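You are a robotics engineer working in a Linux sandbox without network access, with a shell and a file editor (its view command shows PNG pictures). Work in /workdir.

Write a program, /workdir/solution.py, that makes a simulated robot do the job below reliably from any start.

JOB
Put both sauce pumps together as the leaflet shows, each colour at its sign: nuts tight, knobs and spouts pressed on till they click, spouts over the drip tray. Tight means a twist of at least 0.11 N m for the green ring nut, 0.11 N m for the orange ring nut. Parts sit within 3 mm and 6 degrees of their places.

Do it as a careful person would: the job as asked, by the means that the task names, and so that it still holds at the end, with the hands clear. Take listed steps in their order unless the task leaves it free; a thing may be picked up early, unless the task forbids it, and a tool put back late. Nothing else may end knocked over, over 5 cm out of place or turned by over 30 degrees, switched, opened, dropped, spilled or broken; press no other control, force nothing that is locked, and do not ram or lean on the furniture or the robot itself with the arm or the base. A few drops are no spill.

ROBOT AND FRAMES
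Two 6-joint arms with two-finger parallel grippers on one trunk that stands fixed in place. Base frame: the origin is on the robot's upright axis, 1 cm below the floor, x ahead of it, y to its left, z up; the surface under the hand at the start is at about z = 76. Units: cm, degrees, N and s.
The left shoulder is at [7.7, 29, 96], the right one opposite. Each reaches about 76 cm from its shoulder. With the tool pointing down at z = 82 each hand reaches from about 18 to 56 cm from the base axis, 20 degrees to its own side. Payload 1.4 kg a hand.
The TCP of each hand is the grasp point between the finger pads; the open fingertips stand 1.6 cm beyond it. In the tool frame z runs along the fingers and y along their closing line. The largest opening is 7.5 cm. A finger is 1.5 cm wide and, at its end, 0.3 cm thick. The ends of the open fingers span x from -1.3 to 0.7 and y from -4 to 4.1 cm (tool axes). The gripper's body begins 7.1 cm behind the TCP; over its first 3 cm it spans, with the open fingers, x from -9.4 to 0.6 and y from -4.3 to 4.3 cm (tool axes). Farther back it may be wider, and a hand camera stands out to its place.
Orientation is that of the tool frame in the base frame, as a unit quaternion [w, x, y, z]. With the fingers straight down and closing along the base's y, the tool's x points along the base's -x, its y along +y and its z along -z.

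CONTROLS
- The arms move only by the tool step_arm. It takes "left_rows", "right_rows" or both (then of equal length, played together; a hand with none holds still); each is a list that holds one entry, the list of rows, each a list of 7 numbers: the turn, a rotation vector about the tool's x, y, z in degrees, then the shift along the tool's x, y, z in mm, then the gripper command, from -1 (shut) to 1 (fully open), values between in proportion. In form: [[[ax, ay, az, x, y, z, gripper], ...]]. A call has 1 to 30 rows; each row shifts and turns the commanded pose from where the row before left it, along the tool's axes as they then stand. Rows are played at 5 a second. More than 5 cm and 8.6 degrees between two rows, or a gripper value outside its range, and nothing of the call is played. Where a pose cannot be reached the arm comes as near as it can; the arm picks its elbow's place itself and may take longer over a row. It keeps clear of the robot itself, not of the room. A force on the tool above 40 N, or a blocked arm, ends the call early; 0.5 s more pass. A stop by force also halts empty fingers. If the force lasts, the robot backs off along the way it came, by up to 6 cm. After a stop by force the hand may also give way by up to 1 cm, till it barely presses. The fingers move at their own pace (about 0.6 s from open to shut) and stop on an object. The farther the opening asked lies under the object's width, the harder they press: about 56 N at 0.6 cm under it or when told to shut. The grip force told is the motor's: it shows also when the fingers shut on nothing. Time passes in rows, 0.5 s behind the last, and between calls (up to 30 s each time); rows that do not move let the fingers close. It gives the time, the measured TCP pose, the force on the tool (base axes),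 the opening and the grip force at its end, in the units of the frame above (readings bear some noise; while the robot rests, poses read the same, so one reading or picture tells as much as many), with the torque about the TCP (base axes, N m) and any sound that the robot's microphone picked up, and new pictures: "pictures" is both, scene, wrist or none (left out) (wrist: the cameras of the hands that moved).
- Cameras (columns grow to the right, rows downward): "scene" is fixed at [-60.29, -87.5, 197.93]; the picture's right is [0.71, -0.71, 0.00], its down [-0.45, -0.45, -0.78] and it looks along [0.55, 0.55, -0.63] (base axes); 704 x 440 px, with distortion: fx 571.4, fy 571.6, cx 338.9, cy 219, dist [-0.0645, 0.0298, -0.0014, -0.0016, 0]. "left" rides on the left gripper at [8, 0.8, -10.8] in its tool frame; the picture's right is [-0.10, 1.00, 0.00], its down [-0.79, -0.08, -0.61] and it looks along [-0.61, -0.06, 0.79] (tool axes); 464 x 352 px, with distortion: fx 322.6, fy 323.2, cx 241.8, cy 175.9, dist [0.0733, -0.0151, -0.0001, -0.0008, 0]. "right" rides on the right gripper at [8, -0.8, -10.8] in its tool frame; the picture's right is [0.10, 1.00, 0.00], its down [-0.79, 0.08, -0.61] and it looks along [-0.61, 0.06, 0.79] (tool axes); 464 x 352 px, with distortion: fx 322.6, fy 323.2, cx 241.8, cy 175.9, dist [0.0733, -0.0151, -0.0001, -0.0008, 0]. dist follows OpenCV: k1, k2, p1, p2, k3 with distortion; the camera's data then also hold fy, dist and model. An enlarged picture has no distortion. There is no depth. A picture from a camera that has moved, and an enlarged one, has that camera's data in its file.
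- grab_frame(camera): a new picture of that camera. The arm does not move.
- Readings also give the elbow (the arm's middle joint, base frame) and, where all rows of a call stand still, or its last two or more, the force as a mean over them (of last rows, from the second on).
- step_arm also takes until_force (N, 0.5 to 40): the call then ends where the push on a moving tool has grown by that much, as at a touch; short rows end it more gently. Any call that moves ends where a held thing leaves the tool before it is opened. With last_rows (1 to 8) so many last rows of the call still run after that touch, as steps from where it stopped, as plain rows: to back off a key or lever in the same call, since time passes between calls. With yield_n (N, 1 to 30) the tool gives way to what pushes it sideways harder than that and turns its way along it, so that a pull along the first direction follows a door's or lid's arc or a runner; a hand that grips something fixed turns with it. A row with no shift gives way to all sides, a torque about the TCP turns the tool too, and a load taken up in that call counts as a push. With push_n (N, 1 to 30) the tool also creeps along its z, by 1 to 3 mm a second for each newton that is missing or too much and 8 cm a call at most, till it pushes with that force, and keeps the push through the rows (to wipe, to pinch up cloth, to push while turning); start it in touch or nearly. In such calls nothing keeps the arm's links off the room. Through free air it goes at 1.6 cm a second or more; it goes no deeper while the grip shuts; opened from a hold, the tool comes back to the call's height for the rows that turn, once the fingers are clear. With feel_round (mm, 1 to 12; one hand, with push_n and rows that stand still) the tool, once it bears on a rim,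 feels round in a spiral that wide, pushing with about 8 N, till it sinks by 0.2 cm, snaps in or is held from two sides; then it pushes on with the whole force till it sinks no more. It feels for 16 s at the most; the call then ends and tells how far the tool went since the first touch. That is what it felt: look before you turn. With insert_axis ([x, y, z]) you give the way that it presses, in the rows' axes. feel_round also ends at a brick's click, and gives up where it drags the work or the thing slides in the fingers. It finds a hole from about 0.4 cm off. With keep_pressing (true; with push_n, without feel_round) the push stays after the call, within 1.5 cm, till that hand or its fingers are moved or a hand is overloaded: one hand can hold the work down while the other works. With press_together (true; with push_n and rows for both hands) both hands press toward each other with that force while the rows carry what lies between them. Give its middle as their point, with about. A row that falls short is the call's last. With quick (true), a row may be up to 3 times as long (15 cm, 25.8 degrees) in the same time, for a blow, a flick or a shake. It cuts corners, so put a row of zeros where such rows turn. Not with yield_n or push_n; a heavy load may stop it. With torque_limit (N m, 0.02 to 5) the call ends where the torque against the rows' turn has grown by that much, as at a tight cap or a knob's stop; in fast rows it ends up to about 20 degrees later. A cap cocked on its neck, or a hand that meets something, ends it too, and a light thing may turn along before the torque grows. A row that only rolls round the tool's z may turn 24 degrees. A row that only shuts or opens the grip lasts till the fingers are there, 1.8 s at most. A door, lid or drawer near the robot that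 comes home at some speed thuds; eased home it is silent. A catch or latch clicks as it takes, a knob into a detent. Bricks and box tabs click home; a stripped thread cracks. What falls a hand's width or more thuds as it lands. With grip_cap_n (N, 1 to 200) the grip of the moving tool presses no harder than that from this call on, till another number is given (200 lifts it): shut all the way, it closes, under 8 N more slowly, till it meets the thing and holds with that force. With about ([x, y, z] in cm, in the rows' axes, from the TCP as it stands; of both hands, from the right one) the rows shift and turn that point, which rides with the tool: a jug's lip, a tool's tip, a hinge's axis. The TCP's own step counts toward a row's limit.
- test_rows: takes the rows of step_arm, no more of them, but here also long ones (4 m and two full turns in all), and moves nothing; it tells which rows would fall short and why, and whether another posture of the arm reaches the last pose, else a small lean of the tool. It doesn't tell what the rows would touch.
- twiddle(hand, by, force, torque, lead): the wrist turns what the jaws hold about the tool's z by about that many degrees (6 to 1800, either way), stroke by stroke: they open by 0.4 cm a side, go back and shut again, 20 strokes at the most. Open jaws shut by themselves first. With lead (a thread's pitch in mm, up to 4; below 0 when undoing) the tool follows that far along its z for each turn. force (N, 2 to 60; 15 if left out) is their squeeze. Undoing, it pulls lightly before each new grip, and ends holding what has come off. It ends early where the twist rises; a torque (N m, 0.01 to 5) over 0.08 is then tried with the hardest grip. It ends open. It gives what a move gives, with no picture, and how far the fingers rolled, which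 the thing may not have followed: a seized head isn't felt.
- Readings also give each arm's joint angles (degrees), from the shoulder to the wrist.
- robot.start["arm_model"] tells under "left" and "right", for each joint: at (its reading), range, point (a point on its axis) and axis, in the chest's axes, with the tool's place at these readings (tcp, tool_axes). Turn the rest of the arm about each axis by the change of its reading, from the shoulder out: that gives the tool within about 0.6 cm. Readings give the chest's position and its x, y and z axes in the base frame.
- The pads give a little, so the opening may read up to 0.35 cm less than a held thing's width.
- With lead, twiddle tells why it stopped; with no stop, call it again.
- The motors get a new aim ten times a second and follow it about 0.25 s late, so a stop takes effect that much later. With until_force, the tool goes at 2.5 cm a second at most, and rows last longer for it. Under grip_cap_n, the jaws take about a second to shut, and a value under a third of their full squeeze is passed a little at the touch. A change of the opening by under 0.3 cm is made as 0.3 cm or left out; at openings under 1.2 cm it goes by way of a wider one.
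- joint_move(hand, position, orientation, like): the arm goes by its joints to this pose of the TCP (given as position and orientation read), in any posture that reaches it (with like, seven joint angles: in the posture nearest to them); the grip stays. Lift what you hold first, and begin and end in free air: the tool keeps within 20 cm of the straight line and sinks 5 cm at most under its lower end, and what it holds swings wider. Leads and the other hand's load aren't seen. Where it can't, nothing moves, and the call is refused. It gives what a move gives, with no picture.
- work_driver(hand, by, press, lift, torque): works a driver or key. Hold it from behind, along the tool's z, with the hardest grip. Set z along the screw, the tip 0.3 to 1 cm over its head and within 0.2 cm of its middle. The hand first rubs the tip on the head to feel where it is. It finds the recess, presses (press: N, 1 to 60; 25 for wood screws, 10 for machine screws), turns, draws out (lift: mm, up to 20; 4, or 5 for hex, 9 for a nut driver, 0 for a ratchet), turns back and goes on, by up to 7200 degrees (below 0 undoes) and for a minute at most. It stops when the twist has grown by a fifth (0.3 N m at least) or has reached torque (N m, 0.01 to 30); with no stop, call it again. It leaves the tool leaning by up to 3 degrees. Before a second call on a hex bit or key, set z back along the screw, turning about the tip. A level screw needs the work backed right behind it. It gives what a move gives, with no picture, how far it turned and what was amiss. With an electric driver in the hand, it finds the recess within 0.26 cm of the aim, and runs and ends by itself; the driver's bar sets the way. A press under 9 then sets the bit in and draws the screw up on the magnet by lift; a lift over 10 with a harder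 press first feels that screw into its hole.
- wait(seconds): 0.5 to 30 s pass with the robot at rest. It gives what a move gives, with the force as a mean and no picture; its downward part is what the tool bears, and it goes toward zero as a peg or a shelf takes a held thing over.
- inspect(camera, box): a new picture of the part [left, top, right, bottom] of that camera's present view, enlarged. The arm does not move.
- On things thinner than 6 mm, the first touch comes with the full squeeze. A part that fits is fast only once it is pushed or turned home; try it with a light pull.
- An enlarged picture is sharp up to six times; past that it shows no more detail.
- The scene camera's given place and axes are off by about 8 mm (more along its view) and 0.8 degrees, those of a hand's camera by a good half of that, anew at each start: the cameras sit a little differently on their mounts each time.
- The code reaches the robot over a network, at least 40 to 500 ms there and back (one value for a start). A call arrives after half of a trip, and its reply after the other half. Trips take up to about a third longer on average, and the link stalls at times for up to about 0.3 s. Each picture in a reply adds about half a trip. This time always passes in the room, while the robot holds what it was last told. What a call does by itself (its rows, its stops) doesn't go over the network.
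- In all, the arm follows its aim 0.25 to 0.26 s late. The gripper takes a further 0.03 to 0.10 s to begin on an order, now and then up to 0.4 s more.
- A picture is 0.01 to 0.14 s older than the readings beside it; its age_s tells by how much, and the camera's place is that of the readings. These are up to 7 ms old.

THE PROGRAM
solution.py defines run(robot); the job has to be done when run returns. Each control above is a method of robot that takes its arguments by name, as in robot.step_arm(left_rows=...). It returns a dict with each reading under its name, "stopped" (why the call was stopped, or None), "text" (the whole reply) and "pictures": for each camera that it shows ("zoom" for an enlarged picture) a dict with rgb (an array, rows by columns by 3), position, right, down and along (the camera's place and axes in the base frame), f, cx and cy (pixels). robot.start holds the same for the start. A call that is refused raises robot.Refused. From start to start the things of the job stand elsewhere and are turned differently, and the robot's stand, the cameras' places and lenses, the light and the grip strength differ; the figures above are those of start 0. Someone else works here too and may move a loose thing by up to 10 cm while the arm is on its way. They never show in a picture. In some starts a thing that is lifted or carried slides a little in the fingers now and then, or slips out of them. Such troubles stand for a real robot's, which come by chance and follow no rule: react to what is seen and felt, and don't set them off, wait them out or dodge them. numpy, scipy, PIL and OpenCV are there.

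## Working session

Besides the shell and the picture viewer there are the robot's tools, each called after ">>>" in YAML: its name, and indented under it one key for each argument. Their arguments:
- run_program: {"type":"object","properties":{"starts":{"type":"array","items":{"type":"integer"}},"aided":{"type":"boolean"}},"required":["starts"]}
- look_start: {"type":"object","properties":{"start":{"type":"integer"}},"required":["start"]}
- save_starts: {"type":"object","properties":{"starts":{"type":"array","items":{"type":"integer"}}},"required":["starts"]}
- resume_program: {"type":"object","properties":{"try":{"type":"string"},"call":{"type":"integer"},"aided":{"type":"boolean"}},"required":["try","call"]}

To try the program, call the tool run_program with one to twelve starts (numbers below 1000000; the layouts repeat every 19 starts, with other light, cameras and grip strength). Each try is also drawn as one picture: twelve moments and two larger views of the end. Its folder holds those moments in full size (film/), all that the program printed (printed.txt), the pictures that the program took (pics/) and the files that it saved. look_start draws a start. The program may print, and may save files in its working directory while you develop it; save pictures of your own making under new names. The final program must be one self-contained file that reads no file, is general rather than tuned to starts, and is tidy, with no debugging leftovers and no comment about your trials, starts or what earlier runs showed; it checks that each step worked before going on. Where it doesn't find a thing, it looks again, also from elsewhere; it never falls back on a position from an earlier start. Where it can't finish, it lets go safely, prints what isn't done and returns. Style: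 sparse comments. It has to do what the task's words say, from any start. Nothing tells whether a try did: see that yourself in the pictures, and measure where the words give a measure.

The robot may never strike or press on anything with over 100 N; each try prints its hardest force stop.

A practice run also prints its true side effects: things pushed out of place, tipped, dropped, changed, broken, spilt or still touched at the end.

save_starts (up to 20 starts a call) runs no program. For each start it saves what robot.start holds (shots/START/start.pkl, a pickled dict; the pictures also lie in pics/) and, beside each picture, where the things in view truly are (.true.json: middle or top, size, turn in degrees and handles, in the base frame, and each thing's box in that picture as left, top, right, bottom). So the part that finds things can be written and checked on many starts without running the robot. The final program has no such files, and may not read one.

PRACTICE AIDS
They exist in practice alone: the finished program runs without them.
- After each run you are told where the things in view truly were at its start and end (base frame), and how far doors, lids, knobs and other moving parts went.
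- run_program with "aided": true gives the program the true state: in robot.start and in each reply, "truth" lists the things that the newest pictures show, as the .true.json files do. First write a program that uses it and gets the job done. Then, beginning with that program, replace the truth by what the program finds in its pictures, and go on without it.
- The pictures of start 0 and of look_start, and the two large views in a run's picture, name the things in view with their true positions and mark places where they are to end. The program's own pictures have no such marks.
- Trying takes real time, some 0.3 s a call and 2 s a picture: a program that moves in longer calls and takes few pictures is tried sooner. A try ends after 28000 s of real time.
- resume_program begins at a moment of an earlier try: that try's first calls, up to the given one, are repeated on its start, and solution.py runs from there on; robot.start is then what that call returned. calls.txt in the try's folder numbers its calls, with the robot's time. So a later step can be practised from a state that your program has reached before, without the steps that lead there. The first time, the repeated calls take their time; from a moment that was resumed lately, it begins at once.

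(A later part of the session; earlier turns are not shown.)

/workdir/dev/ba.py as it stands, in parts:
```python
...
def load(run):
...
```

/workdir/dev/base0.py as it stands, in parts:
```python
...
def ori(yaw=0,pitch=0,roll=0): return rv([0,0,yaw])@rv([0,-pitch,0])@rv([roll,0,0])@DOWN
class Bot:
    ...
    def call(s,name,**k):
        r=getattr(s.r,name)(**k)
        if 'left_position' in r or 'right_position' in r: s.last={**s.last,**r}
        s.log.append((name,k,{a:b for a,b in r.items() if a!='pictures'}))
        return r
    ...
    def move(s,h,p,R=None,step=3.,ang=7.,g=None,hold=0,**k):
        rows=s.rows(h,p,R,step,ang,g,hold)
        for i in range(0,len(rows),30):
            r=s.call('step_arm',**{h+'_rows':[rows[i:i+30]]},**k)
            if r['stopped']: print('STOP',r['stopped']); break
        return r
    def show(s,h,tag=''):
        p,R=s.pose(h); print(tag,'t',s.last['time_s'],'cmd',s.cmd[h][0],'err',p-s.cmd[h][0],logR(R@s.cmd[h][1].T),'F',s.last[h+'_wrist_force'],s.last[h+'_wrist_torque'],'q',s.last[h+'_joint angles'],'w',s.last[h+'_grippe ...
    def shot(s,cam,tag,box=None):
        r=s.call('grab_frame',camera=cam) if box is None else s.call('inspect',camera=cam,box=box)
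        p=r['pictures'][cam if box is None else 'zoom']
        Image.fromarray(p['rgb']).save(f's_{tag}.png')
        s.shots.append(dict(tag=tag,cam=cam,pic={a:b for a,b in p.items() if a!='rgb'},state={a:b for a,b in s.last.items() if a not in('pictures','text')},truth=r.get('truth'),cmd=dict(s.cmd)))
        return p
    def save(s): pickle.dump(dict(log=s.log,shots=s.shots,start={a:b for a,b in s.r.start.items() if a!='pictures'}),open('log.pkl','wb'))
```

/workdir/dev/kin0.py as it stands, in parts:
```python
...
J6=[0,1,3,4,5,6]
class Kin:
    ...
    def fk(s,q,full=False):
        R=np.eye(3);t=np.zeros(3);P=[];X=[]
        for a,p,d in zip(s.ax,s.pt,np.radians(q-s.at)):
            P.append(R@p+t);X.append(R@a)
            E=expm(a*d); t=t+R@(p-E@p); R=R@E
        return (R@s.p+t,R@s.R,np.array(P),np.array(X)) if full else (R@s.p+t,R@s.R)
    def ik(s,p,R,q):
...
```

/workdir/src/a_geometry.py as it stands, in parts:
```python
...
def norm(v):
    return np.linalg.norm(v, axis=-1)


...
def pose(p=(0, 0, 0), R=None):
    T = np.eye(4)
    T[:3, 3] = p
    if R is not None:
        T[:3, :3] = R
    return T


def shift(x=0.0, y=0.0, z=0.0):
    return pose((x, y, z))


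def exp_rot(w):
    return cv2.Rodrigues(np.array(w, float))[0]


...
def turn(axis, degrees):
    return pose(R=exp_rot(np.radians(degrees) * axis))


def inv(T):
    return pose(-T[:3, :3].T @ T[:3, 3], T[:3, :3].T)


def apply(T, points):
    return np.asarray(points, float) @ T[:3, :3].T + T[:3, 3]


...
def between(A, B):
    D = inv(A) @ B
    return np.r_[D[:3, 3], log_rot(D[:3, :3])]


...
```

View /tmp/m.png

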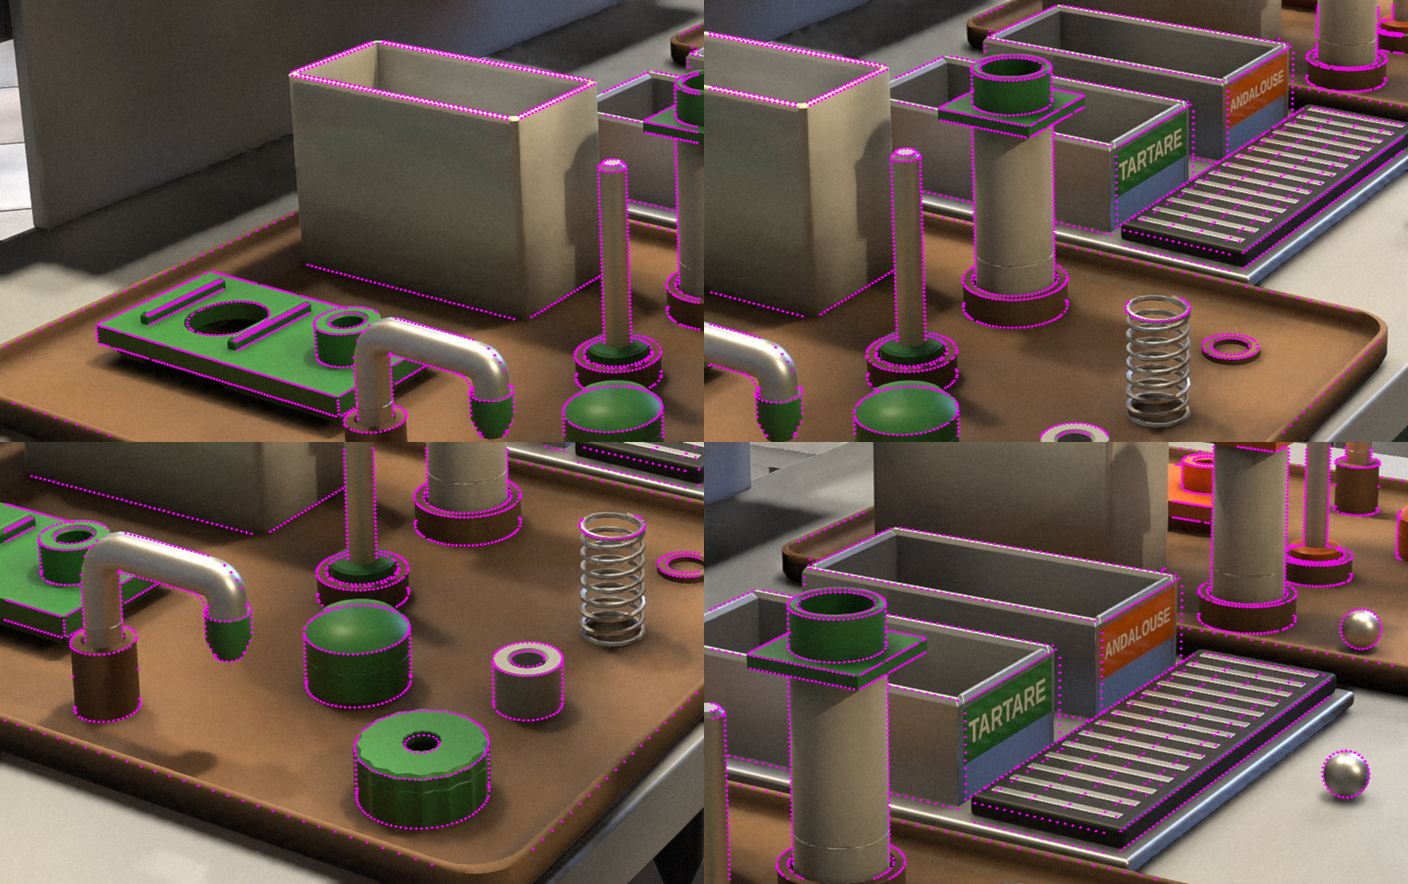

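```bash
cd /workdir && cat > dev/armfit.py <<'E'
exec(open('/workdir/dev/ba.py').read())
Rot=Rotation
def logR(R): return Rot.from_matrix(R).as_rotvec(degrees=True)
exec(open('/workdir/dev/kin0.py').read())
def grav(K,q):
    p,R,P,A=K.fk(q,True)
    w=p+R@[-4.4,0,-16.63]
    ms=[(1,1.47,(P[1]+P[2])/2),(2,0.98,(P[2]+P[3])/2),(3,0.47,(P[3]+P[4])/2),(4,0.4,w+R@[0,0,3]),(5,0.75,w+R@[0,0,8])]
    return np.array([sum(A[j]@np.cross(c-P[j],[0,0,-9.81*m])/100 for k,m,c in ms if k>=j) for j in range(6)])
def rows(L,V,h):
    K=Kin(L['start'],h); D=[]
    for k,v in V.items():
        if v['h']!=h: continue
        q0=np.array(v['state'][h+'_joint angles'])[J6]; q,_=K.ik(v['tool'][:3,3],v['tool'][:3,:3],q0); qc,_=K.ik(*v['cmd'],q0)
        p,R,P,A=K.fk(q,True); C0=v['C0']
        J=np.c_[np.cross(A,C0[:3,3]-P)@C0[:3,:3],A@C0[:3,:3]].T*np.pi/180
        D.append(dict(k=k,q=q,qc=qc,J=J,e=between(C0,v['C']),tau=grav(K,q)))
    return D
def fit(D,feat,verbose=False):
    S=np.array([1,1,1,57.3/2.5,57.3/2.5,57.3/2.5])
    A=np.vstack([S[:,None]*np.hstack([np.diag([1,1,1,1/57.3,1/57.3,1/57.3])*.4]+[d['J']*f(d) for f in feat]) for d in D]); y=np.concatenate([S*d['e'] for d in D]); w=np.ones(len(y))
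    for i in range(8):
        x=np.linalg.solve(A.T@(A*w[:,None])+0.05**2*np.eye(A.shape[1]),A.T@(w*y)); r=(y-A@x).reshape(-1,6); w=np.repeat(1/(1+(norm(r)/0.25)**2),6)
    r=r*[1,1,1,2.5,2.5,2.5]
    print('med res',np.median(abs(r),0)*1.48); print(' mount',x[:6]*.4); print(x[6:].reshape(-1,6))
    if verbose:
        for d,e in zip(D,r): print(d['k'],e,'dq',np.linalg.solve(d['J'],e/[1,1,1,57.3,57.3,57.3]),'lag',d['qc']-d['q'],'tau',d['tau'][1:5])
E
cat > /tmp/r3.py <<'E'
exec(open('/workdir/dev/armfit.py').read())
L,V=load('/workdir/runs/004_start1'); G,objs,cams,fs=pickle.load(open('/workdir/dev/ba1.pkl','rb'))
for k in V: V[k]['C']=cams[k]
D=rows(L,V,'left')
one=lambda d:np.ones(6); tau=lambda d:d['tau']; sg=lambda d:np.tanh(d['tau']/0.05)*[0,0,0,1,1,0]; lag=lambda d:np.tanh((d['qc']-d['q'])/.1); lin=lambda d:np.radians(d['q']-[0,30,70,60,90,0])
fit(D,[one]); fit(D,[one,tau]); fit(D,[one,tau,sg]); fit(D,[one,tau,sg,lag]);fit(D,[one,tau,sg,lag,lin],True)
E
python3 /tmp/r3.py
```

```text
med res [0.18 0.16 0.19 0.23 0.18 0.36]
 mount [-0.11  0.03  0.15 -0.61  0.28  0.53]
[[ 0.31 -1.58  2.1  -2.64  0.2  -1.16]]
med res [0.16 0.17 0.16 0.21 0.21 0.36]
 mount [-0.09 -0.01  0.2  -0.66  0.3   0.54]
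[[ 0.33 -2.59  1.94 -2.55  0.21 -1.13]
 [ 0.    0.12  0.02  0.41  0.22 -0.  ]]
med res [0.15 0.17 0.16 0.22 0.21 0.34]
 mount [-0.09  0.01  0.2  -0.7   0.31  0.55]
[[ 0.33 -2.57  2.16 -2.63  0.2  -1.14]
 [ 0.    0.11 -0.01  0.16  0.24 -0.  ]
 [ 0.    0.    0.    0.12  0.03  0.  ]]
med res [0.16 0.17 0.15 0.22 0.19 0.33]
 mount [-0.09 -0.02  0.21 -0.67  0.29  0.53]
[[ 0.33 -2.64  2.24 -2.54  0.23 -1.1 ]
 [ 0.    0.12 -0.05  0.17  0.33 -0.  ]
 [ 0.    0.    0.    0.11  0.    0.  ]
 [-0.01 -0.07 -0.06 -0.07  0.03  0.04]]
med res [0.14 0.13 0.14 0.2  0.33 0.18]
 mount [-0.08  0.    0.31 -0.71  0.29  0.55]
[[ 0.21 -0.67  3.23 -2.45  0.2  -1.16]
 [ 0.   -0.11 -0.18  0.56  0.11 -0.  ]
 [ 0.    0.    0.    0.08  0.03  0.  ]
 [-0.09 -0.05 -0.05 -0.07  0.   -0.02]
 [ 0.75  1.36 -0.44 -0.14 -0.1   0.22]]
01l [0.02 0.11 0.45 0.35 0.37 0.05] dq [-0.05  1.19 -1.1   0.26  0.32  0.14] lag [ 0.29  0.33 -0.14 -0.91  0.43 -0.46] tau [ 9.34  5.58  0.36 -0.01]
02l [-0.88  0.33 -0.22  0.9   1.67  0.05] dq [ 0.97 -0.81  1.04 -0.12  1.63  1.96] lag [-0.29  0.48 -0.01  0.19 -0.29 -0.44] tau [11.93  5.25  0.11 -0.  ]
03l [-0.14 -0.17  0.43 -0.48  0.42 -0.01] dq [-0.05  0.48 -0.08 -0.43  0.57  0.22] lag [ 0.31 -1.09 -0.   -0.45  0.46  0.19] tau [11.33  5.42  0.2  -0.1 ]
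04l [-0.28 -0.08  0.39  0.19  0.67  0.66] dq [ 0.06  1.44 -1.26  0.65  0.59  0.2 ] lag [ 0.12 -0.9   0.17 -0.49  0.58 -0.4 ] tau [ 8.07  5.61  0.54 -0.21]
05l [-0.2   0.38  0.18  0.99  0.42  0.8 ] dq [ 0.76  1.35 -1.62  1.38  1.19  0.38] lag [-0.58 -0.57  0.45 -0.59 -0.76 -0.42] tau [ 3.96  5.93  1.03 -0.06]
06l [-0.05 -0.16  0.18  0.06  0.25  0.39] dq [ 0.3   0.15  0.44 -0.91  0.5   0.2 ] lag [-0.32  1.01 -1.03  0.68 -0.77 -0.65] tau [6.65 5.66 0.79 0.19]
07l [-0.25  0.43  0.    1.23  0.62 -0.62] dq [ 0.58  0.38 -0.8   0.71  1.23  1.4 ] lag [ 0.36  0.74 -0.62  0.46  0.59 -0.37] tau [10.62  5.47  0.25  0.12]
08l [ 0.09 -0.19  0.15 -0.38  0.54 -0.18] dq [-0.17 -0.96  2.18 -1.54  0.36  0.31] lag [ 0.33  1.16 -1.04  0.99  0.51  0.13] tau [12.64  5.3   0.12  0.01]
09l [-0.06  0.07 -0.04  0.03 -0.09 -0.06] dq [ 0.09  0.1  -0.26  0.19 -0.11  0.08] lag [-0.21 -0.55  0.06  0.94 -0.17 -0.32] tau [ 7.36  5.32  0.1  -0.  ]
10l [-0.03  0.07 -0.15  0.1  -0.02 -0.09] dq [ 0.06 -0.03 -0.27  0.34 -0.11  0.12] lag [ 0.08 -0.67  0.29 -0.46  0.66  0.13] tau [ 6.79  5.39  0.17 -0.03]
11l [ 0.36 -0.25 -0.17 -0.55 -0.64 -0.49] dq [-1.08 -0.04 -0.11  0.23 -1.05 -1.08] lag [-0.63 -0.42 -0.15  0.42 -0.74 -0.81] tau [6.2  5.43 0.21 0.02]
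12l [ 0.05 -0.06 -0.1  -0.09 -0.07 -0.06] dq [ 0.18 -0.21  0.18 -0.04  0.07  0.18] lag [ 0.18  0.78 -0.67  0.37  0.44 -0.01] tau [ 7.88  5.37  0.15 -0.11]
13l [ 0.1  -0.   -0.09 -0.08 -0.26 -0.22] dq [-0.19  0.33 -0.58  0.59 -0.17 -0.23] lag [-0.25  0.31 -1.05  0.83 -0.67 -0.26] tau [6.88 5.4  0.19 0.11]
14l [-0.25  0.52 -0.39  0.84  0.06  0.15] dq [ 1.05  0.77 -1.6   1.74  0.41  0.96] lag [0.6  0.33 0.15 0.81 0.74 0.52] tau [ 1.25  5.82  0.69 -0.04]
15l [ 0.33  0.03 -0.03  0.07 -0.67 -0.08] dq [ 0.01 -0.96  1.38 -1.   -0.03 -0.34] lag [-0.18  1.02 -1.04  0.89 -0.65  0.48] tau [ 9.17  5.33  0.12 -0.01]
16l [-0.11  0.06 -0.01  0.03  0.2  -0.13] dq [ 0.06 -0.2   0.19 -0.07  0.02  0.29] lag [-0.16 -0.29 -0.76  0.17 -0.42 -0.65] tau [ 8.63  5.29  0.06 -0.  ]
17l [ 0.01  0.1  -0.12  0.53  0.29  0.36] dq [ 0.06 -0.28  0.33 -0.45  0.61  0.11] lag [ 0.29  1.24 -1.14 -0.6  -0.74 -0.09] tau [11.21  5.48  0.28  0.28]
18l [-0.12  0.04 -0.    0.09  0.01  0.42] dq [ 0.02 -0.89  1.56 -0.98  0.06 -0.19] lag [-0.07  1.38 -1.36  1.1  -0.97 -0.52] tau [11.85  5.32  0.1   0.29]
19l [ 0.25  0.08  0.12  0.16 -0.22 -0.33] dq [-0.25 -1.17  2.03 -1.42 -0.21 -0.36] lag [ 0.31  0.67 -0.26 -0.03  0.49  0.03] tau [11.71  5.34  0.12 -0.35]
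20l [-0.05 -0.07  0.15 -0.07  0.31  0.  ] dq [ 0.04  0.14  0.1  -0.25  0.25  0.22] lag [ 0.04 -0.87  0.19  0.52 -0.55 -0.65] tau [10.31  5.2   0.09 -0.01]
21l [-0.11  0.1  -0.01  0.16  0.27  0.11] dq [ 0.16 -0.35  0.31 -0.28  0.26  0.35] lag [-0.3  -0.65  0.06  0.66 -0.86 -0.88] tau [7.7  5.25 0.34 0.27]
22l [ 0.02 -0.12  0.1  -0.1   0.09 -0.09] dq [-0.02 -0.05  0.39 -0.32  0.1   0.12] lag [ 0.33  0.41 -0.01  0.03 -0.24 -0.18] tau [ 9.82  5.   -0.12 -0.34]
23l [ 0.06 -0.03  0.02 -0.08 -0.16  0.02] dq [-0.07 -0.06  0.14 -0.17 -0.11 -0.18] lag [-0.    1.16 -1.23  0.71 -0.43 -0.57] tau [ 9.67  5.2   0.11 -0.  ]
24l [-0.11 -0.08 -0.05 -0.33  0.17  0.2 ] dq [-0.23 -0.37  0.51 -0.33 -0.33 -0.18] lag [-0.21 -0.35 -0.33  1.09 -0.66 -0.9 ] tau [7.87 5.12 0.19 0.29]
25l [ 0.07 -0.04  0.01  0.07 -0.04 -0.05] dq [-0.01 -0.16  0.36 -0.27 -0.06 -0.03] lag [ 0.37  0.12  0.4  -0.44  0.45 -0.39] tau [ 8.85  5.02 -0.01 -0.34]
26l [ 0.18 -0.11  0.06 -0.11 -0.41 -0.19] dq [-0.31  0.03  0.16 -0.2  -0.45 -0.41] lag [-0.35  0.87 -0.75  0.34 -0.74 -1.15] tau [ 9.55  5.19  0.1  -0.01]
27l [-0.02 -0.14  0.06 -0.25 -0.07  0.23] dq [-0.12 -0.04  0.34 -0.24 -0.26 -0.36] lag [-0.31  1.46 -1.83  1.49 -0.74 -1.37] tau [ 8.98  5.   -0.06  0.28]
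28l [ 0.17  0.1  -0.02  0.27 -0.19 -0.09] dq [-0.17 -0.44  0.42 -0.24 -0.32 -0.32] lag [ 0.09  0.4  -0.33 -0.22  0.36 -0.86] tau [ 7.52  5.11  0.19 -0.35]
29l [ 0.03  0.06 -0.01  0.09 -0.41  0.01] dq [-0.01  0.13 -0.23  0.24 -0.3  -0.26] lag [ 0.09  0.64 -0.5   0.34 -0.32 -0.94] tau [ 6.95  5.    0.1  -0.  ]
30l [-0.02 -0.07 -0.01 -0.32 -0.16  0.23] dq [-0.23 -0.01  0.06  0.18 -0.27 -0.57] lag [-0.07  1.23 -1.11  0.66 -0.56 -1.32] tau [ 6.59  4.8  -0.11  0.28]
31l [ 0.07  0.02 -0.17 -0.04  0.06 -0.06] dq [ 0.32 -0.15 -0.04  0.38 -0.    0.45] lag [ 0.15 -0.29  0.54 -0.59  0.41 -1.14] tau [ 6.25  4.76 -0.1  -0.34]
32l [-0.12  0.08 -0.02  0.04  0.22 -0.08] dq [ 0.15  0.1  -0.27  0.22  0.12  0.35] lag [-0.13  0.15 -0.06  0.07 -0.39 -1.39] tau [ 6.72  4.97  0.1  -0.  ]
33l [-0.    0.14 -0.01 -0.05 -0.22 -0.07] dq [ 0.12 -0.08 -0.25  0.52 -0.04 -0.05] lag [-0.54  0.8  -0.8   0.98 -0.49 -1.73] tau [4.77 4.98 0.12 0.29]
34l [-0.07 -0.16 -0.09 -0.28  0.13 -0.16] dq [ 0.33  0.31 -0.2   0.17  0.19  0.63] lag [ 0.53 -0.18  0.47 -0.34 -0.25 -0.61] tau [ 7.1   4.65 -0.26 -0.32]
```

```bash
cd /workdir && cat > src/c_kin.py <<'E'


# ---------------------------------------------------------------- arm kinematics

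UPPER_ARM, FOREARM, WRIST, SHOULDER_OUT = 26.4, (24.5, 6.0), 7.4, 2.0
FLANGE = pose((16.63, 0, -4.4), [[0, 0, 1], [0, 1, 0], [-1, 0, 0]])
JOINT_AXES = np.array([Z, Y, Y, Y, Z, X])
LINKS = np.array([[0, 0, 0], [SHOULDER_OUT, 0, 0], [0, 0, UPPER_ARM], [FOREARM[0], 0, FOREARM[1]], [WRIST, 0, 0], [0, 0, 0]])
JOINT_RANGE = np.radians([[-120, 120], [-80, 112], [-68, 80], [-88, 88], [-80, 80], [-118, 118]])
FINGERS_DOWN = turn(Y, 180)


def tool_pose(p, yaw, lean):
    """The tool at p, its fingers leaning forward from straight down."""
    return pose(p) @ turn(Z, yaw) @ turn(Y, -lean) @ FINGERS_DOWN


class Kinematics:
    def __init__(self, start, hand):
        points = np.array(start["arm_model"][hand]["point"])
        self.shoulder = np.r_[points[0, :2], points[1, 2]] + np.round(start["chest position"], 1)

    def frames(self, q):
        frames = [pose(self.shoulder)]
        for link, axis, angle in zip(LINKS, JOINT_AXES, q):
            frames.append(frames[-1] @ pose(link, exp_rot(axis * angle)))
        return frames[1:]

    def tool(self, q):
        return self.frames(q)[-1] @ FLANGE

    def jacobian(self, q, T):
        """How a frame T that rides on the hand moves, in its own axes, with each joint."""
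        frames = np.array(self.frames(q))
        axes = np.einsum("nij,nj->ni", frames[:, :3, :3], JOINT_AXES)
        return np.c_[np.cross(axes, T[:3, 3] - frames[:, :3, 3]) @ T[:3, :3], axes @ T[:3, :3]].T

    def joints(self, T):
        """Joint angles for a tool pose; out of reach, the arm comes out stretched."""
        W = T @ inv(FLANGE)
        x, y, z = W[:3, 3] - self.shoulder
        heading = np.arctan2(y, x)
        M = exp_rot(-heading * Z) @ W[:3, :3]
        pitch = np.arctan2(-M[2, 0], M[0, 0])
        r, z = np.hypot(x, y) - SHOULDER_OUT - WRIST * np.cos(pitch), z + WRIST * np.sin(pitch)
        fore = np.hypot(*FOREARM)
        bend = np.arccos(np.clip((r * r + z * z - UPPER_ARM ** 2 - fore ** 2) / (2 * UPPER_ARM * fore), -1, 1))
        shoulder = np.arctan2(r, z) - np.arctan2(fore * np.sin(bend), UPPER_ARM + fore * np.cos(bend))
        elbow = bend - np.arctan2(*FOREARM)
        return np.array([heading, shoulder, elbow, pitch - shoulder - elbow,
                         np.arcsin(np.clip(M[1, 0], -1, 1)), np.arctan2(-M[1, 2], M[1, 1])])

    def margin(self, T):
        """Degrees left to the nearest end of a joint's useful range."""
        q = self.joints(T)
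        return np.degrees(np.minimum(q - JOINT_RANGE[:, 0], JOINT_RANGE[:, 1] - q).min())
E
cat dev/base0.py src/a_geometry.py src/c_kin.py - > solution.py <<'E'
def run(robot):
    b=Bot(robot); h='left'; K=Kinematics(robot.start,h)
    st=np.array(robot.start['truth'][0]['centre']); zt=st[2]-2.3
    S=pose([st[0],st[1],zt])@turn(Z,robot.start['truth'][0]['yaw']+90)
    b.move('right',[30,-30,100],ori(0,10))
    n=[0]
    def view(tgt,yaw,pitch,hz,tag,zoom=(),el=25):
        R=ori(yaw,pitch); c=np.array([8,0.7,-10.8])
        d=R@np.array([-np.sin(np.radians(el)),0,np.cos(np.radians(el))])
        cz=zt+hz+(R@c)[2]
        cam=tgt-d*(tgt[2]-cz)/d[2]; p=cam-R@c
        if K.margin(pose(p,R))<2: print('skip',tag,p); return
        b.move(h,p,R,hold=2); n[0]+=1
        pic=b.shot(h,f'{n[0]+50:02d}{h[0]}_{tag}',[0,0,464,352])
        for j,(pt,size) in enumerate(zoom):
            v=np.array([pic['right'],pic['down'],pic['along']])@(np.array(pt)-pic['position'])
            u=v[:2]/v[2]*pic['f']+[pic['cx'],pic['cy']]; r=size/2/v[2]*pic['f']
            box=[max(0,u[0]-r*1.32),max(0,u[1]-r),min(464,u[0]+r*1.32),min(352,u[1]+r)]
            b.shot(h,f'{n[0]+50:02d}{h[0]}_{tag}_z{j}',[int(x) for x in box])
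    if abs(st[0]-45.5)<.1:
      for yaw,pitch,hz in [(-4,2,17),(-4,30,13),(-50,15,17),(30,15,15),(-85,20,16)]:
        view(apply(S,[-1,0,3]),yaw,pitch,hz,'st',[(apply(S,[-4,4.5,2.5]),9),(apply(S,[-4,-4.5,2.5]),9),(apply(S,[6,0,4]),13)],el=26)
    def cmdT(): return pose(*b.cmd[h])
    def play(Ts,**k):
        rows=[]
        for T in Ts:
            d=between(cmdT(),T); rows.append([*map(float,np.degrees(d[3:])),*map(float,d[:3]*10),1.]); b.cmd[h]=(T[:3,3],T[:3,:3])
        return b.call('step_arm',left_rows=[rows],**k)
    rng=np.random.default_rng(1)
    A=np.radians([0.55,1.3,1.3,1.2,1.0,0.9])*[1,1,-1,1,1,1]
    for var,(half,N,a0,a1) in enumerate([(1,12,1.6,0.3),(1,24,1.6,0.3),(2,12,1.3,0.2),(1,24,2.6,0.3)]):
        E=[];Q=[]
        for i in range(8):
            T=tool_pose(np.array([46,10,zt+20])+rng.uniform(-2,2,3),-10+rng.uniform(-4,4),22+rng.uniform(-3,3))
            b.move(h,T[:3,3],T[:3,:3]); q=K.joints(T); e0=np.degrees(K.joints(pose(*b.pose(h)))-q)
            Ts=[]
            for k,a in enumerate(np.linspace(a0,a1,N)): Ts+=[K.tool(q+A*a*(-1)**k)]*half
            play(Ts+[T]); e=np.degrees(K.joints(pose(*b.pose(h)))-q); Q.append(e); E.append(b.pose(h)[0]-T[:3,3])
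            if var==1: print(var,e0,'->',e,E[-1])
        print('VAR',var,'mean',np.mean(Q,0),np.mean(E,0),'sd',np.std(Q,0),np.std(E,0))
    b.save()
E
```

```text
(no output)
```

>>> run_program:
  starts: [1,2]
  aided: true

```text
start 1: the program crashed; ended at 157 s after 76 calls; force stops 0; side effects: none; picture: runs/005_start1/film.png
truly, at the start (base frame, cm): sauce station middle [45.5, 3.3, 77.1], turned -94.0 degrees; sauce jar middle [55.2, 20.5, 79.5], turned -92.0 degrees; green jar lid middle [55.6, 31.0, 76.7], turned -92.0 degrees; green pump barrel middle [43.1, 19.0, 80.1], turned -92.0 degrees; valve ball middle [32.3, 3.0, 75.6], turned -157.0 degrees; pump spring middle [34.3, 24.4, 77.3], turned -92.0 degrees; green piston middle [43.4, 25.8, 79.5], turned -92.0 degrees; portion collar middle [34.6, 29.9, 76.1], turned -92.0 degrees; sauce jar middle [53.8, -14.9, 79.5], turned -94.0 degrees; orange jar lid middle [53.2, -25.4, 76.7], turned -94.0 degrees; orange pump barrel middle [42.0, -12.2, 80.1], turned -94.0 degrees; valve ball middle [36.6, -10.7, 76.1], turned -99.0 degrees; pump spring middle [32.7, -16.6, 77.3], turned -94.0 degrees; orange piston middle [41.6, -19.0, 79.5], turned -94.0 degrees; portion collar middle [32.3, -22.1, 76.1], turned -94.0 degrees; green ring nut middle [34.8, 35.9, 76.1], turned -92.0 degrees
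truly, at the end (base frame, cm): sauce station middle [45.5, 3.3, 77.1], turned -94.0 degrees; sauce jar middle [55.2, 20.5, 79.5], turned -92.0 degrees; green jar lid middle [55.6, 31.0, 76.7], turned -92.0 degrees; green pump barrel middle [43.1, 19.0, 80.1], turned -92.0 degrees; valve ball middle [32.3, 3.0, 75.6], turned -157.0 degrees; pump spring middle [34.3, 24.4, 77.3], turned -92.0 degrees; green piston middle [43.4, 25.8, 79.5], turned -92.0 degrees; portion collar middle [34.6, 29.9, 76.1], turned -92.0 degrees; sauce jar middle [53.8, -14.9, 79.5], turned -94.0 degrees; orange jar lid middle [53.2, -25.4, 76.7], turned -94.0 degrees; orange pump barrel middle [42.0, -12.2, 80.1], turned -94.0 degrees; valve ball middle [36.6, -10.7, 76.1], turned -99.0 degrees; pump spring middle [32.7, -16.6, 77.3], turned -94.0 degrees; orange piston middle [41.6, -19.0, 79.5], turned -94.0 degrees; portion collar middle [32.3, -22.1, 76.1], turned -94.0 degrees; green ring nut middle [34.8, 35.9, 76.1], turned -92.0 degrees
VAR 0 mean [ 0.02  0.2   0.13  0.07  0.13 -0.04] [-0.06  0.09 -0.22] sd [0.1  0.24 0.13 0.1  0.11 0.12] [0.05 0.07 0.16]
1 [-0.35  0.74 -0.32  0.56  0.38 -0.41] -> [-0.05 -0.   -0.1   0.22  0.31 -0.06] [-0.03  0.06  0.04]
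1 [ 0.2  -0.47  0.86 -0.62  0.07 -0.03] -> [-0.1   0.02  0.01  0.24  0.06 -0.01] [-0.12 -0.   -0.04]
1 [-0.18 -0.47  0.32 -0.31 -0.07  0.53] -> [ 0.01  0.23  0.24  0.19 -0.08  0.06] [-0.18  0.07 -0.31]
1 [ 0.25  0.92 -0.43 -0.16 -0.48  0.5 ] -> [ 0.05  0.29  0.09  0.12  0.26 -0.15] [-0.03  0.13 -0.26]
1 [ 0.26 -0.65  0.93  0.63 -0.45  0.29] -> [-0.01  0.15  0.19  0.08  0.21 -0.16] [-0.08  0.09 -0.21]
1 [-0.29  1.33 -0.67  1.14 -0.07 -0.28] -> [-0.05  0.33  0.27  0.02  0.17 -0.24] [-0.11  0.06 -0.39]
1 [-0.37  0.79  1.21 -0.83  0.56 -0.44] -> [ 0.05  0.17  0.34 -0.04  0.09 -0.17] [-0.08  0.1  -0.3 ]
1 [-0.11  1.19 -0.24  0.61 -0.31  0.4 ] -> [ 0.09  0.26  0.04  0.04  0.15 -0.02] [ 0.02  0.12 -0.21]
VAR 1 mean [-0.    0.18  0.13  0.11  0.15 -0.09] [-0.07  0.08 -0.21] sd [0.06 0.11 0.14 0.09 0.11 0.09] [0.06 0.04 0.13]
VAR 2 mean [ 0.01  0.46 -0.15  0.24  0.18 -0.08] [-0.01  0.07 -0.28] sd [0.07 0.12 0.26 0.19 0.1  0.1 ] [0.05 0.06 0.15]
Traceback (most recent call last):
  File "solution.py", line 338, in run
    play(Ts+[T]); e=np.degrees(K.joints(pose(*b.pose(h)))-q); Q.append(e); E.append(b.pose(h)[0]-T[:3,3])
    ~~~~^^^^^^^^
  File "solution.py", line 328, in play
    return b.call('step_arm',left_rows=[rows],**k)
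           ~~~~~~^^^^^^^^^^^^^^^^^^^^^^^^^^^^^^^^^
  File "solution.py", line 16, in call
    r=getattr(s.r,name)(**k)
Refused: row 2 steps farther than a row can; nothing moved

start 2: the program crashed; ended at 144 s after 51 calls; force stops 0; side effects: none; picture: runs/005_start2/film.png
truly, at the start (base frame, cm): sauce station middle [47.4, 1.0, 77.1], turned -83.0 degrees; sauce jar middle [54.7, 19.8, 79.6], turned -83.0 degrees; green jar lid middle [53.4, 30.2, 76.7], turned -83.0 degrees; green pump barrel middle [38.3, 14.7, 80.2], turned -146.0 degrees; valve ball middle [34.3, 4.9, 75.6], turned 138.0 degrees; pump spring middle [33.5, 20.2, 77.3], turned -83.0 degrees; green piston middle [42.2, 23.1, 79.6], turned -83.0 degrees; portion collar middle [32.8, 25.7, 76.1], turned -83.0 degrees; sauce jar middle [60.6, -14.9, 79.6], turned -83.0 degrees; orange jar lid middle [61.8, -25.3, 76.7], turned -83.0 degrees; orange pump barrel middle [44.7, -12.5, 80.2], turned -95.0 degrees; valve ball middle [39.4, -14.9, 76.1], turned -83.0 degrees; pump spring middle [40.1, -20.4, 77.3], turned -83.0 degrees; orange piston middle [49.3, -21.1, 79.6], turned -83.0 degrees; portion collar middle [40.8, -25.8, 76.1], turned -83.0 degrees; green ring nut middle [32.1, 31.6, 76.2], turned -83.0 degrees
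truly, at the end (base frame, cm): sauce station middle [47.4, 1.0, 77.1], turned -83.0 degrees; sauce jar middle [54.7, 19.8, 79.6], turned -83.0 degrees; green jar lid middle [53.4, 30.2, 76.7], turned -83.0 degrees; green pump barrel middle [38.3, 14.7, 80.2], turned -146.0 degrees; valve ball middle [34.3, 4.9, 75.6], turned 138.0 degrees; pump spring middle [33.5, 20.2, 77.3], turned -83.0 degrees; green piston middle [42.2, 23.1, 79.6], turned -83.0 degrees; portion collar middle [32.8, 25.7, 76.1], turned -83.0 degrees; sauce jar middle [60.6, -14.9, 79.6], turned -83.0 degrees; orange jar lid middle [61.8, -25.3, 76.7], turned -83.0 degrees; orange pump barrel middle [44.7, -12.5, 80.2], turned -95.0 degrees; valve ball middle [39.4, -14.9, 76.1], turned -83.0 degrees; pump spring middle [40.1, -20.4, 77.3], turned -83.0 degrees; orange piston middle [49.3, -21.1, 79.6], turned -83.0 degrees; portion collar middle [40.8, -25.8, 76.1], turned -83.0 degrees; green ring nut middle [32.1, 31.6, 76.2], turned -83.0 degrees
VAR 0 mean [ 0.04  0.27 -0.08  0.14 -0.14  0.07] [-0.03  0.01 -0.18] sd [0.11 0.14 0.23 0.18 0.08 0.11] [0.06 0.08 0.09]
1 [-0.02  1.14 -1.    0.54  0.14 -0.22] -> [ 0.14  0.29 -0.16  0.36 -0.12  0.01] [-0.05  0.1  -0.16]
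1 [ 0.39 -0.03 -0.27  0.03 -0.46  0.52] -> [ 0.12  0.36 -0.2   0.31 -0.05 -0.07] [-0.01  0.09 -0.19]
1 [-0.3  -0.28  0.27 -0.22 -0.13  0.5 ] -> [ 0.15  0.3   0.03  0.06 -0.13  0.09] [-0.01  0.1  -0.25]
1 [ 0.37  1.02 -0.6  -0.41 -0.64  0.62] -> [ 0.24  0.32  0.12  0.11 -0.23  0.06] [-0.04  0.15 -0.3 ]
1 [ 0.28 -0.06 -0.11  0.84 -0.99  0.35] -> [ 0.07  0.34  0.11  0.08 -0.14 -0.04] [-0.07  0.05 -0.32]
1 [-0.18  1.57 -0.8   0.85 -0.17 -0.18] -> [ 0.07  0.45  0.    0.19 -0.07  0.06] [-0.06  0.08 -0.36]
1 [-0.37  0.97  1.05 -0.75  0.81 -0.64] -> [ 0.07  0.49 -0.16  0.15 -0.21  0.02] [-0.   -0.01 -0.29]
1 [-0.01  1.28 -0.68  0.76 -0.49  0.36] -> [ 0.13  0.25  0.07  0.04 -0.11 -0.03] [-0.01  0.08 -0.22]
VAR 1 mean [ 0.12  0.35 -0.02  0.16 -0.13  0.01] [-0.03  0.08 -0.26] sd [0.05 0.08 0.12 0.11 0.06 0.05] [0.02 0.04 0.06]
VAR 2 mean [ 0.1   0.57 -0.4   0.23 -0.12  0.09] [ 0.08  0.01 -0.23] sd [0.04 0.09 0.13 0.15 0.12 0.08] [0.04 0.02 0.07]
Traceback (most recent call last):
  File "solution.py", line 338, in run
    play(Ts+[T]); e=np.degrees(K.joints(pose(*b.pose(h)))-q); Q.append(e); E.append(b.pose(h)[0]-T[:3,3])
    ~~~~^^^^^^^^
  File "solution.py", line 328, in play
    return b.call('step_arm',left_rows=[rows],**k)
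           ~~~~~~^^^^^^^^^^^^^^^^^^^^^^^^^^^^^^^^^
  File "solution.py", line 16, in call
    r=getattr(s.r,name)(**k)
Refused: row 2 steps farther than a row can; nothing moved
```

```bash
cd /workdir && cat dev/base0.py src/a_geometry.py src/c_kin.py - > solution.py <<'E'
def run(robot):
    b=Bot(robot)
    try: go(robot,b)
    finally: b.save()
    print(' '*3000)
def go(robot,b):
    h='left'; K=Kinematics(robot.start,h)
    st=np.array(robot.start['truth'][0]['centre']); zt=st[2]-2.3
    b.move('right',[30,-30,100],ori(0,10))
    def cmdT(): return pose(*b.cmd[h])
    def play(Ts,**k):
        rows=[]
        for T in Ts:
            d=between(cmdT(),T); rows.append([*map(float,np.degrees(d[3:])),*map(float,d[:3]*10),b.g[h]]); b.cmd[h]=(T[:3,3],T[:3,:3])
        return b.call('step_arm',left_rows=[rows],**k)
    def rep(tag):
        T=pose(*b.pose(h)); q=K.joints(T); J=K.jacobian(q,pose(T[:3,3])); F=np.array(b.last['left_wrist_force']); M=np.array(b.last['left_wrist_torque'])
        print(tag,'p',T[:3,3],'e',T[:3,3]-cmdT()[:3,3],'lag',np.degrees(K.joints(cmdT())-q),'F',F,M,'tau',J.T@np.r_[F/100,M])
    rng=np.random.default_rng(1)
    for var,(run,n) in enumerate([(3.,3),(3.,8)]):
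        E=[];Q=[];D=[]
        for i in range(6):
            T=tool_pose(np.array([50,8,zt+18])+rng.uniform(-.3,.3,3),-10+rng.uniform(-1,1),22+rng.uniform(-1,1))
            q=K.joints(T); dq=K.joints(shift(z=-1)@T)-q; sg=np.where(dq>=0,1,-1)
            qa=K.joints(shift(z=1.5)@T)-np.radians(run)*sg*[.4,1,1,.8,.7,.6]
            if i==0: print('dq/cm',np.degrees(dq),K.tool(qa)[:3,3]-T[:3,3])
            Ta=K.tool(qa); b.move(h,Ta[:3,3],Ta[:3,:3])
            play([K.tool(qa+(q-qa)*t) for t in np.linspace(0,1,n+1)[1:]])
            Q.append(np.degrees(K.joints(pose(*b.pose(h)))-q)); E.append(b.pose(h)[0]-T[:3,3]); p0=b.pose(h)[0]
            if i>=3:
                s=[0.2,0.4,0.8][i-3]; out=[]
                for k in range(1,5):
                    play([shift(z=-s*k)@T]); out.append(b.pose(h)[0]-p0)
                print(s,*out)
        print('VAR',var,'mean',np.mean(Q,0),np.mean(E,0),'sd',np.std(Q,0),np.std(E,0))
    for lean,p in((0,[30,20,zt+0.5]),(30,[48,27.5,zt+.5])):
        p=np.array(p,float)
        if lean==0: p=np.array([38.5,41.5,zt])+[0,2,0]
        else: p=np.array([52,44,zt])
        b.move(h,p+[0,0,18],ori(0,lean),g=-1)
        b.move(h,p+[0,0,3.5],ori(0,lean)); rep('above')
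        T=cmdT()
        for k in range(1,9):
            play([shift(z=-0.5*k-.5)@T]*4); rep(f'd{k}')
            if b.last['stopped'] or b.last['left_wrist_force'][2]>22: break
        b.move(h,p+[0,0,4],ori(0,lean)); rep('up')
        r=b.move(h,p+[0,0,-1],step=0.3,until_force=5); rep('until'); print(r['stopped'],[l for l in r['text'].split('\n') if not l.startswith(('left_','right_','chest'))])
        b.cmd[h]=b.pose(h); play([cmdT()]*3); rep('still')
        b.move(h,b.cmd[h][0]+[0,0,2],hold=3); rep('up2')
        b.move(h,b.cmd[h][0]+[0,0,-1.5],hold=3); rep('dn')
        r=play([cmdT()]*15,push_n=12); rep('push'); print(r['stopped'],[l for l in r['text'].split('\n') if not l.startswith(('left_','right_','chest'))])
        b.cmd[h]=b.pose(h); play([cmdT()]*3); rep('still')
        b.move(h,b.cmd[h][0]+[0,0,4],hold=3); rep('up4')
        b.move(h,p+[0,0,18],ori(0,lean),g=-1)
E
```

```text
(no output)
```

>>> run_program:
  starts: [1]
  aided: true

```text
start 1: the program ran to its end; ended at 113 s after 87 calls; force stops 0; side effects: none; picture: runs/006_start1/film.png
truly, at the start (base frame, cm): sauce station middle [45.5, 3.3, 77.1], turned -94.0 degrees; sauce jar middle [55.2, 20.5, 79.5], turned -92.0 degrees; green jar lid middle [55.6, 31.0, 76.7], turned -92.0 degrees; green pump barrel middle [43.1, 19.0, 80.1], turned -92.0 degrees; valve ball middle [32.3, 3.0, 75.6], turned -157.0 degrees; pump spring middle [34.3, 24.4, 77.3], turned -92.0 degrees; green piston middle [43.4, 25.8, 79.5], turned -92.0 degrees; portion collar middle [34.6, 29.9, 76.1], turned -92.0 degrees; sauce jar middle [53.8, -14.9, 79.5], turned -94.0 degrees; orange jar lid middle [53.2, -25.4, 76.7], turned -94.0 degrees; orange pump barrel middle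 [42.0, -12.2, 80.1], turned -94.0 degrees; valve ball middle [36.6, -10.7, 76.1], turned -99.0 degrees; pump spring middle [32.7, -16.6, 77.3], turned -94.0 degrees; orange piston middle [41.6, -19.0, 79.5], turned -94.0 degrees; portion collar middle [32.3, -22.1, 76.1], turned -94.0 degrees; green ring nut middle [34.8, 35.9, 76.1], turned -92.0 degrees
truly, at the end (base frame, cm): sauce station middle [45.5, 3.3, 77.1], turned -94.0 degrees; sauce jar middle [55.2, 20.5, 79.5], turned -92.0 degrees; green jar lid middle [55.6, 31.0, 76.7], turned -92.0 degrees; green pump barrel middle [43.1, 19.0, 80.1], turned -92.0 degrees; valve ball middle [32.3, 3.0, 75.6], turned -157.0 degrees; pump spring middle [34.3, 24.4, 77.3], turned -92.0 degrees; green piston middle [43.4, 25.8, 79.5], turned -92.0 degrees; portion collar middle [34.6, 29.9, 76.1], turned -92.0 degrees; sauce jar middle [53.8, -14.9, 79.5], turned -94.0 degrees; orange jar lid middle [53.2, -25.4, 76.7], turned -94.0 degrees; orange pump barrel middle [42.0, -12.2, 80.1], turned -94.0 degrees; valve ball middle [36.6, -10.7, 76.1], turned -99.0 degrees; pump spring middle [32.7, -16.6, 77.3], turned -94.0 degrees; orange piston middle [41.6, -19.0, 79.5], turned -94.0 degrees; portion collar middle [32.3, -22.1, 76.1], turned -94.0 degrees; green ring nut middle [34.8, 35.9, 76.1], turned -92.0 degrees
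```

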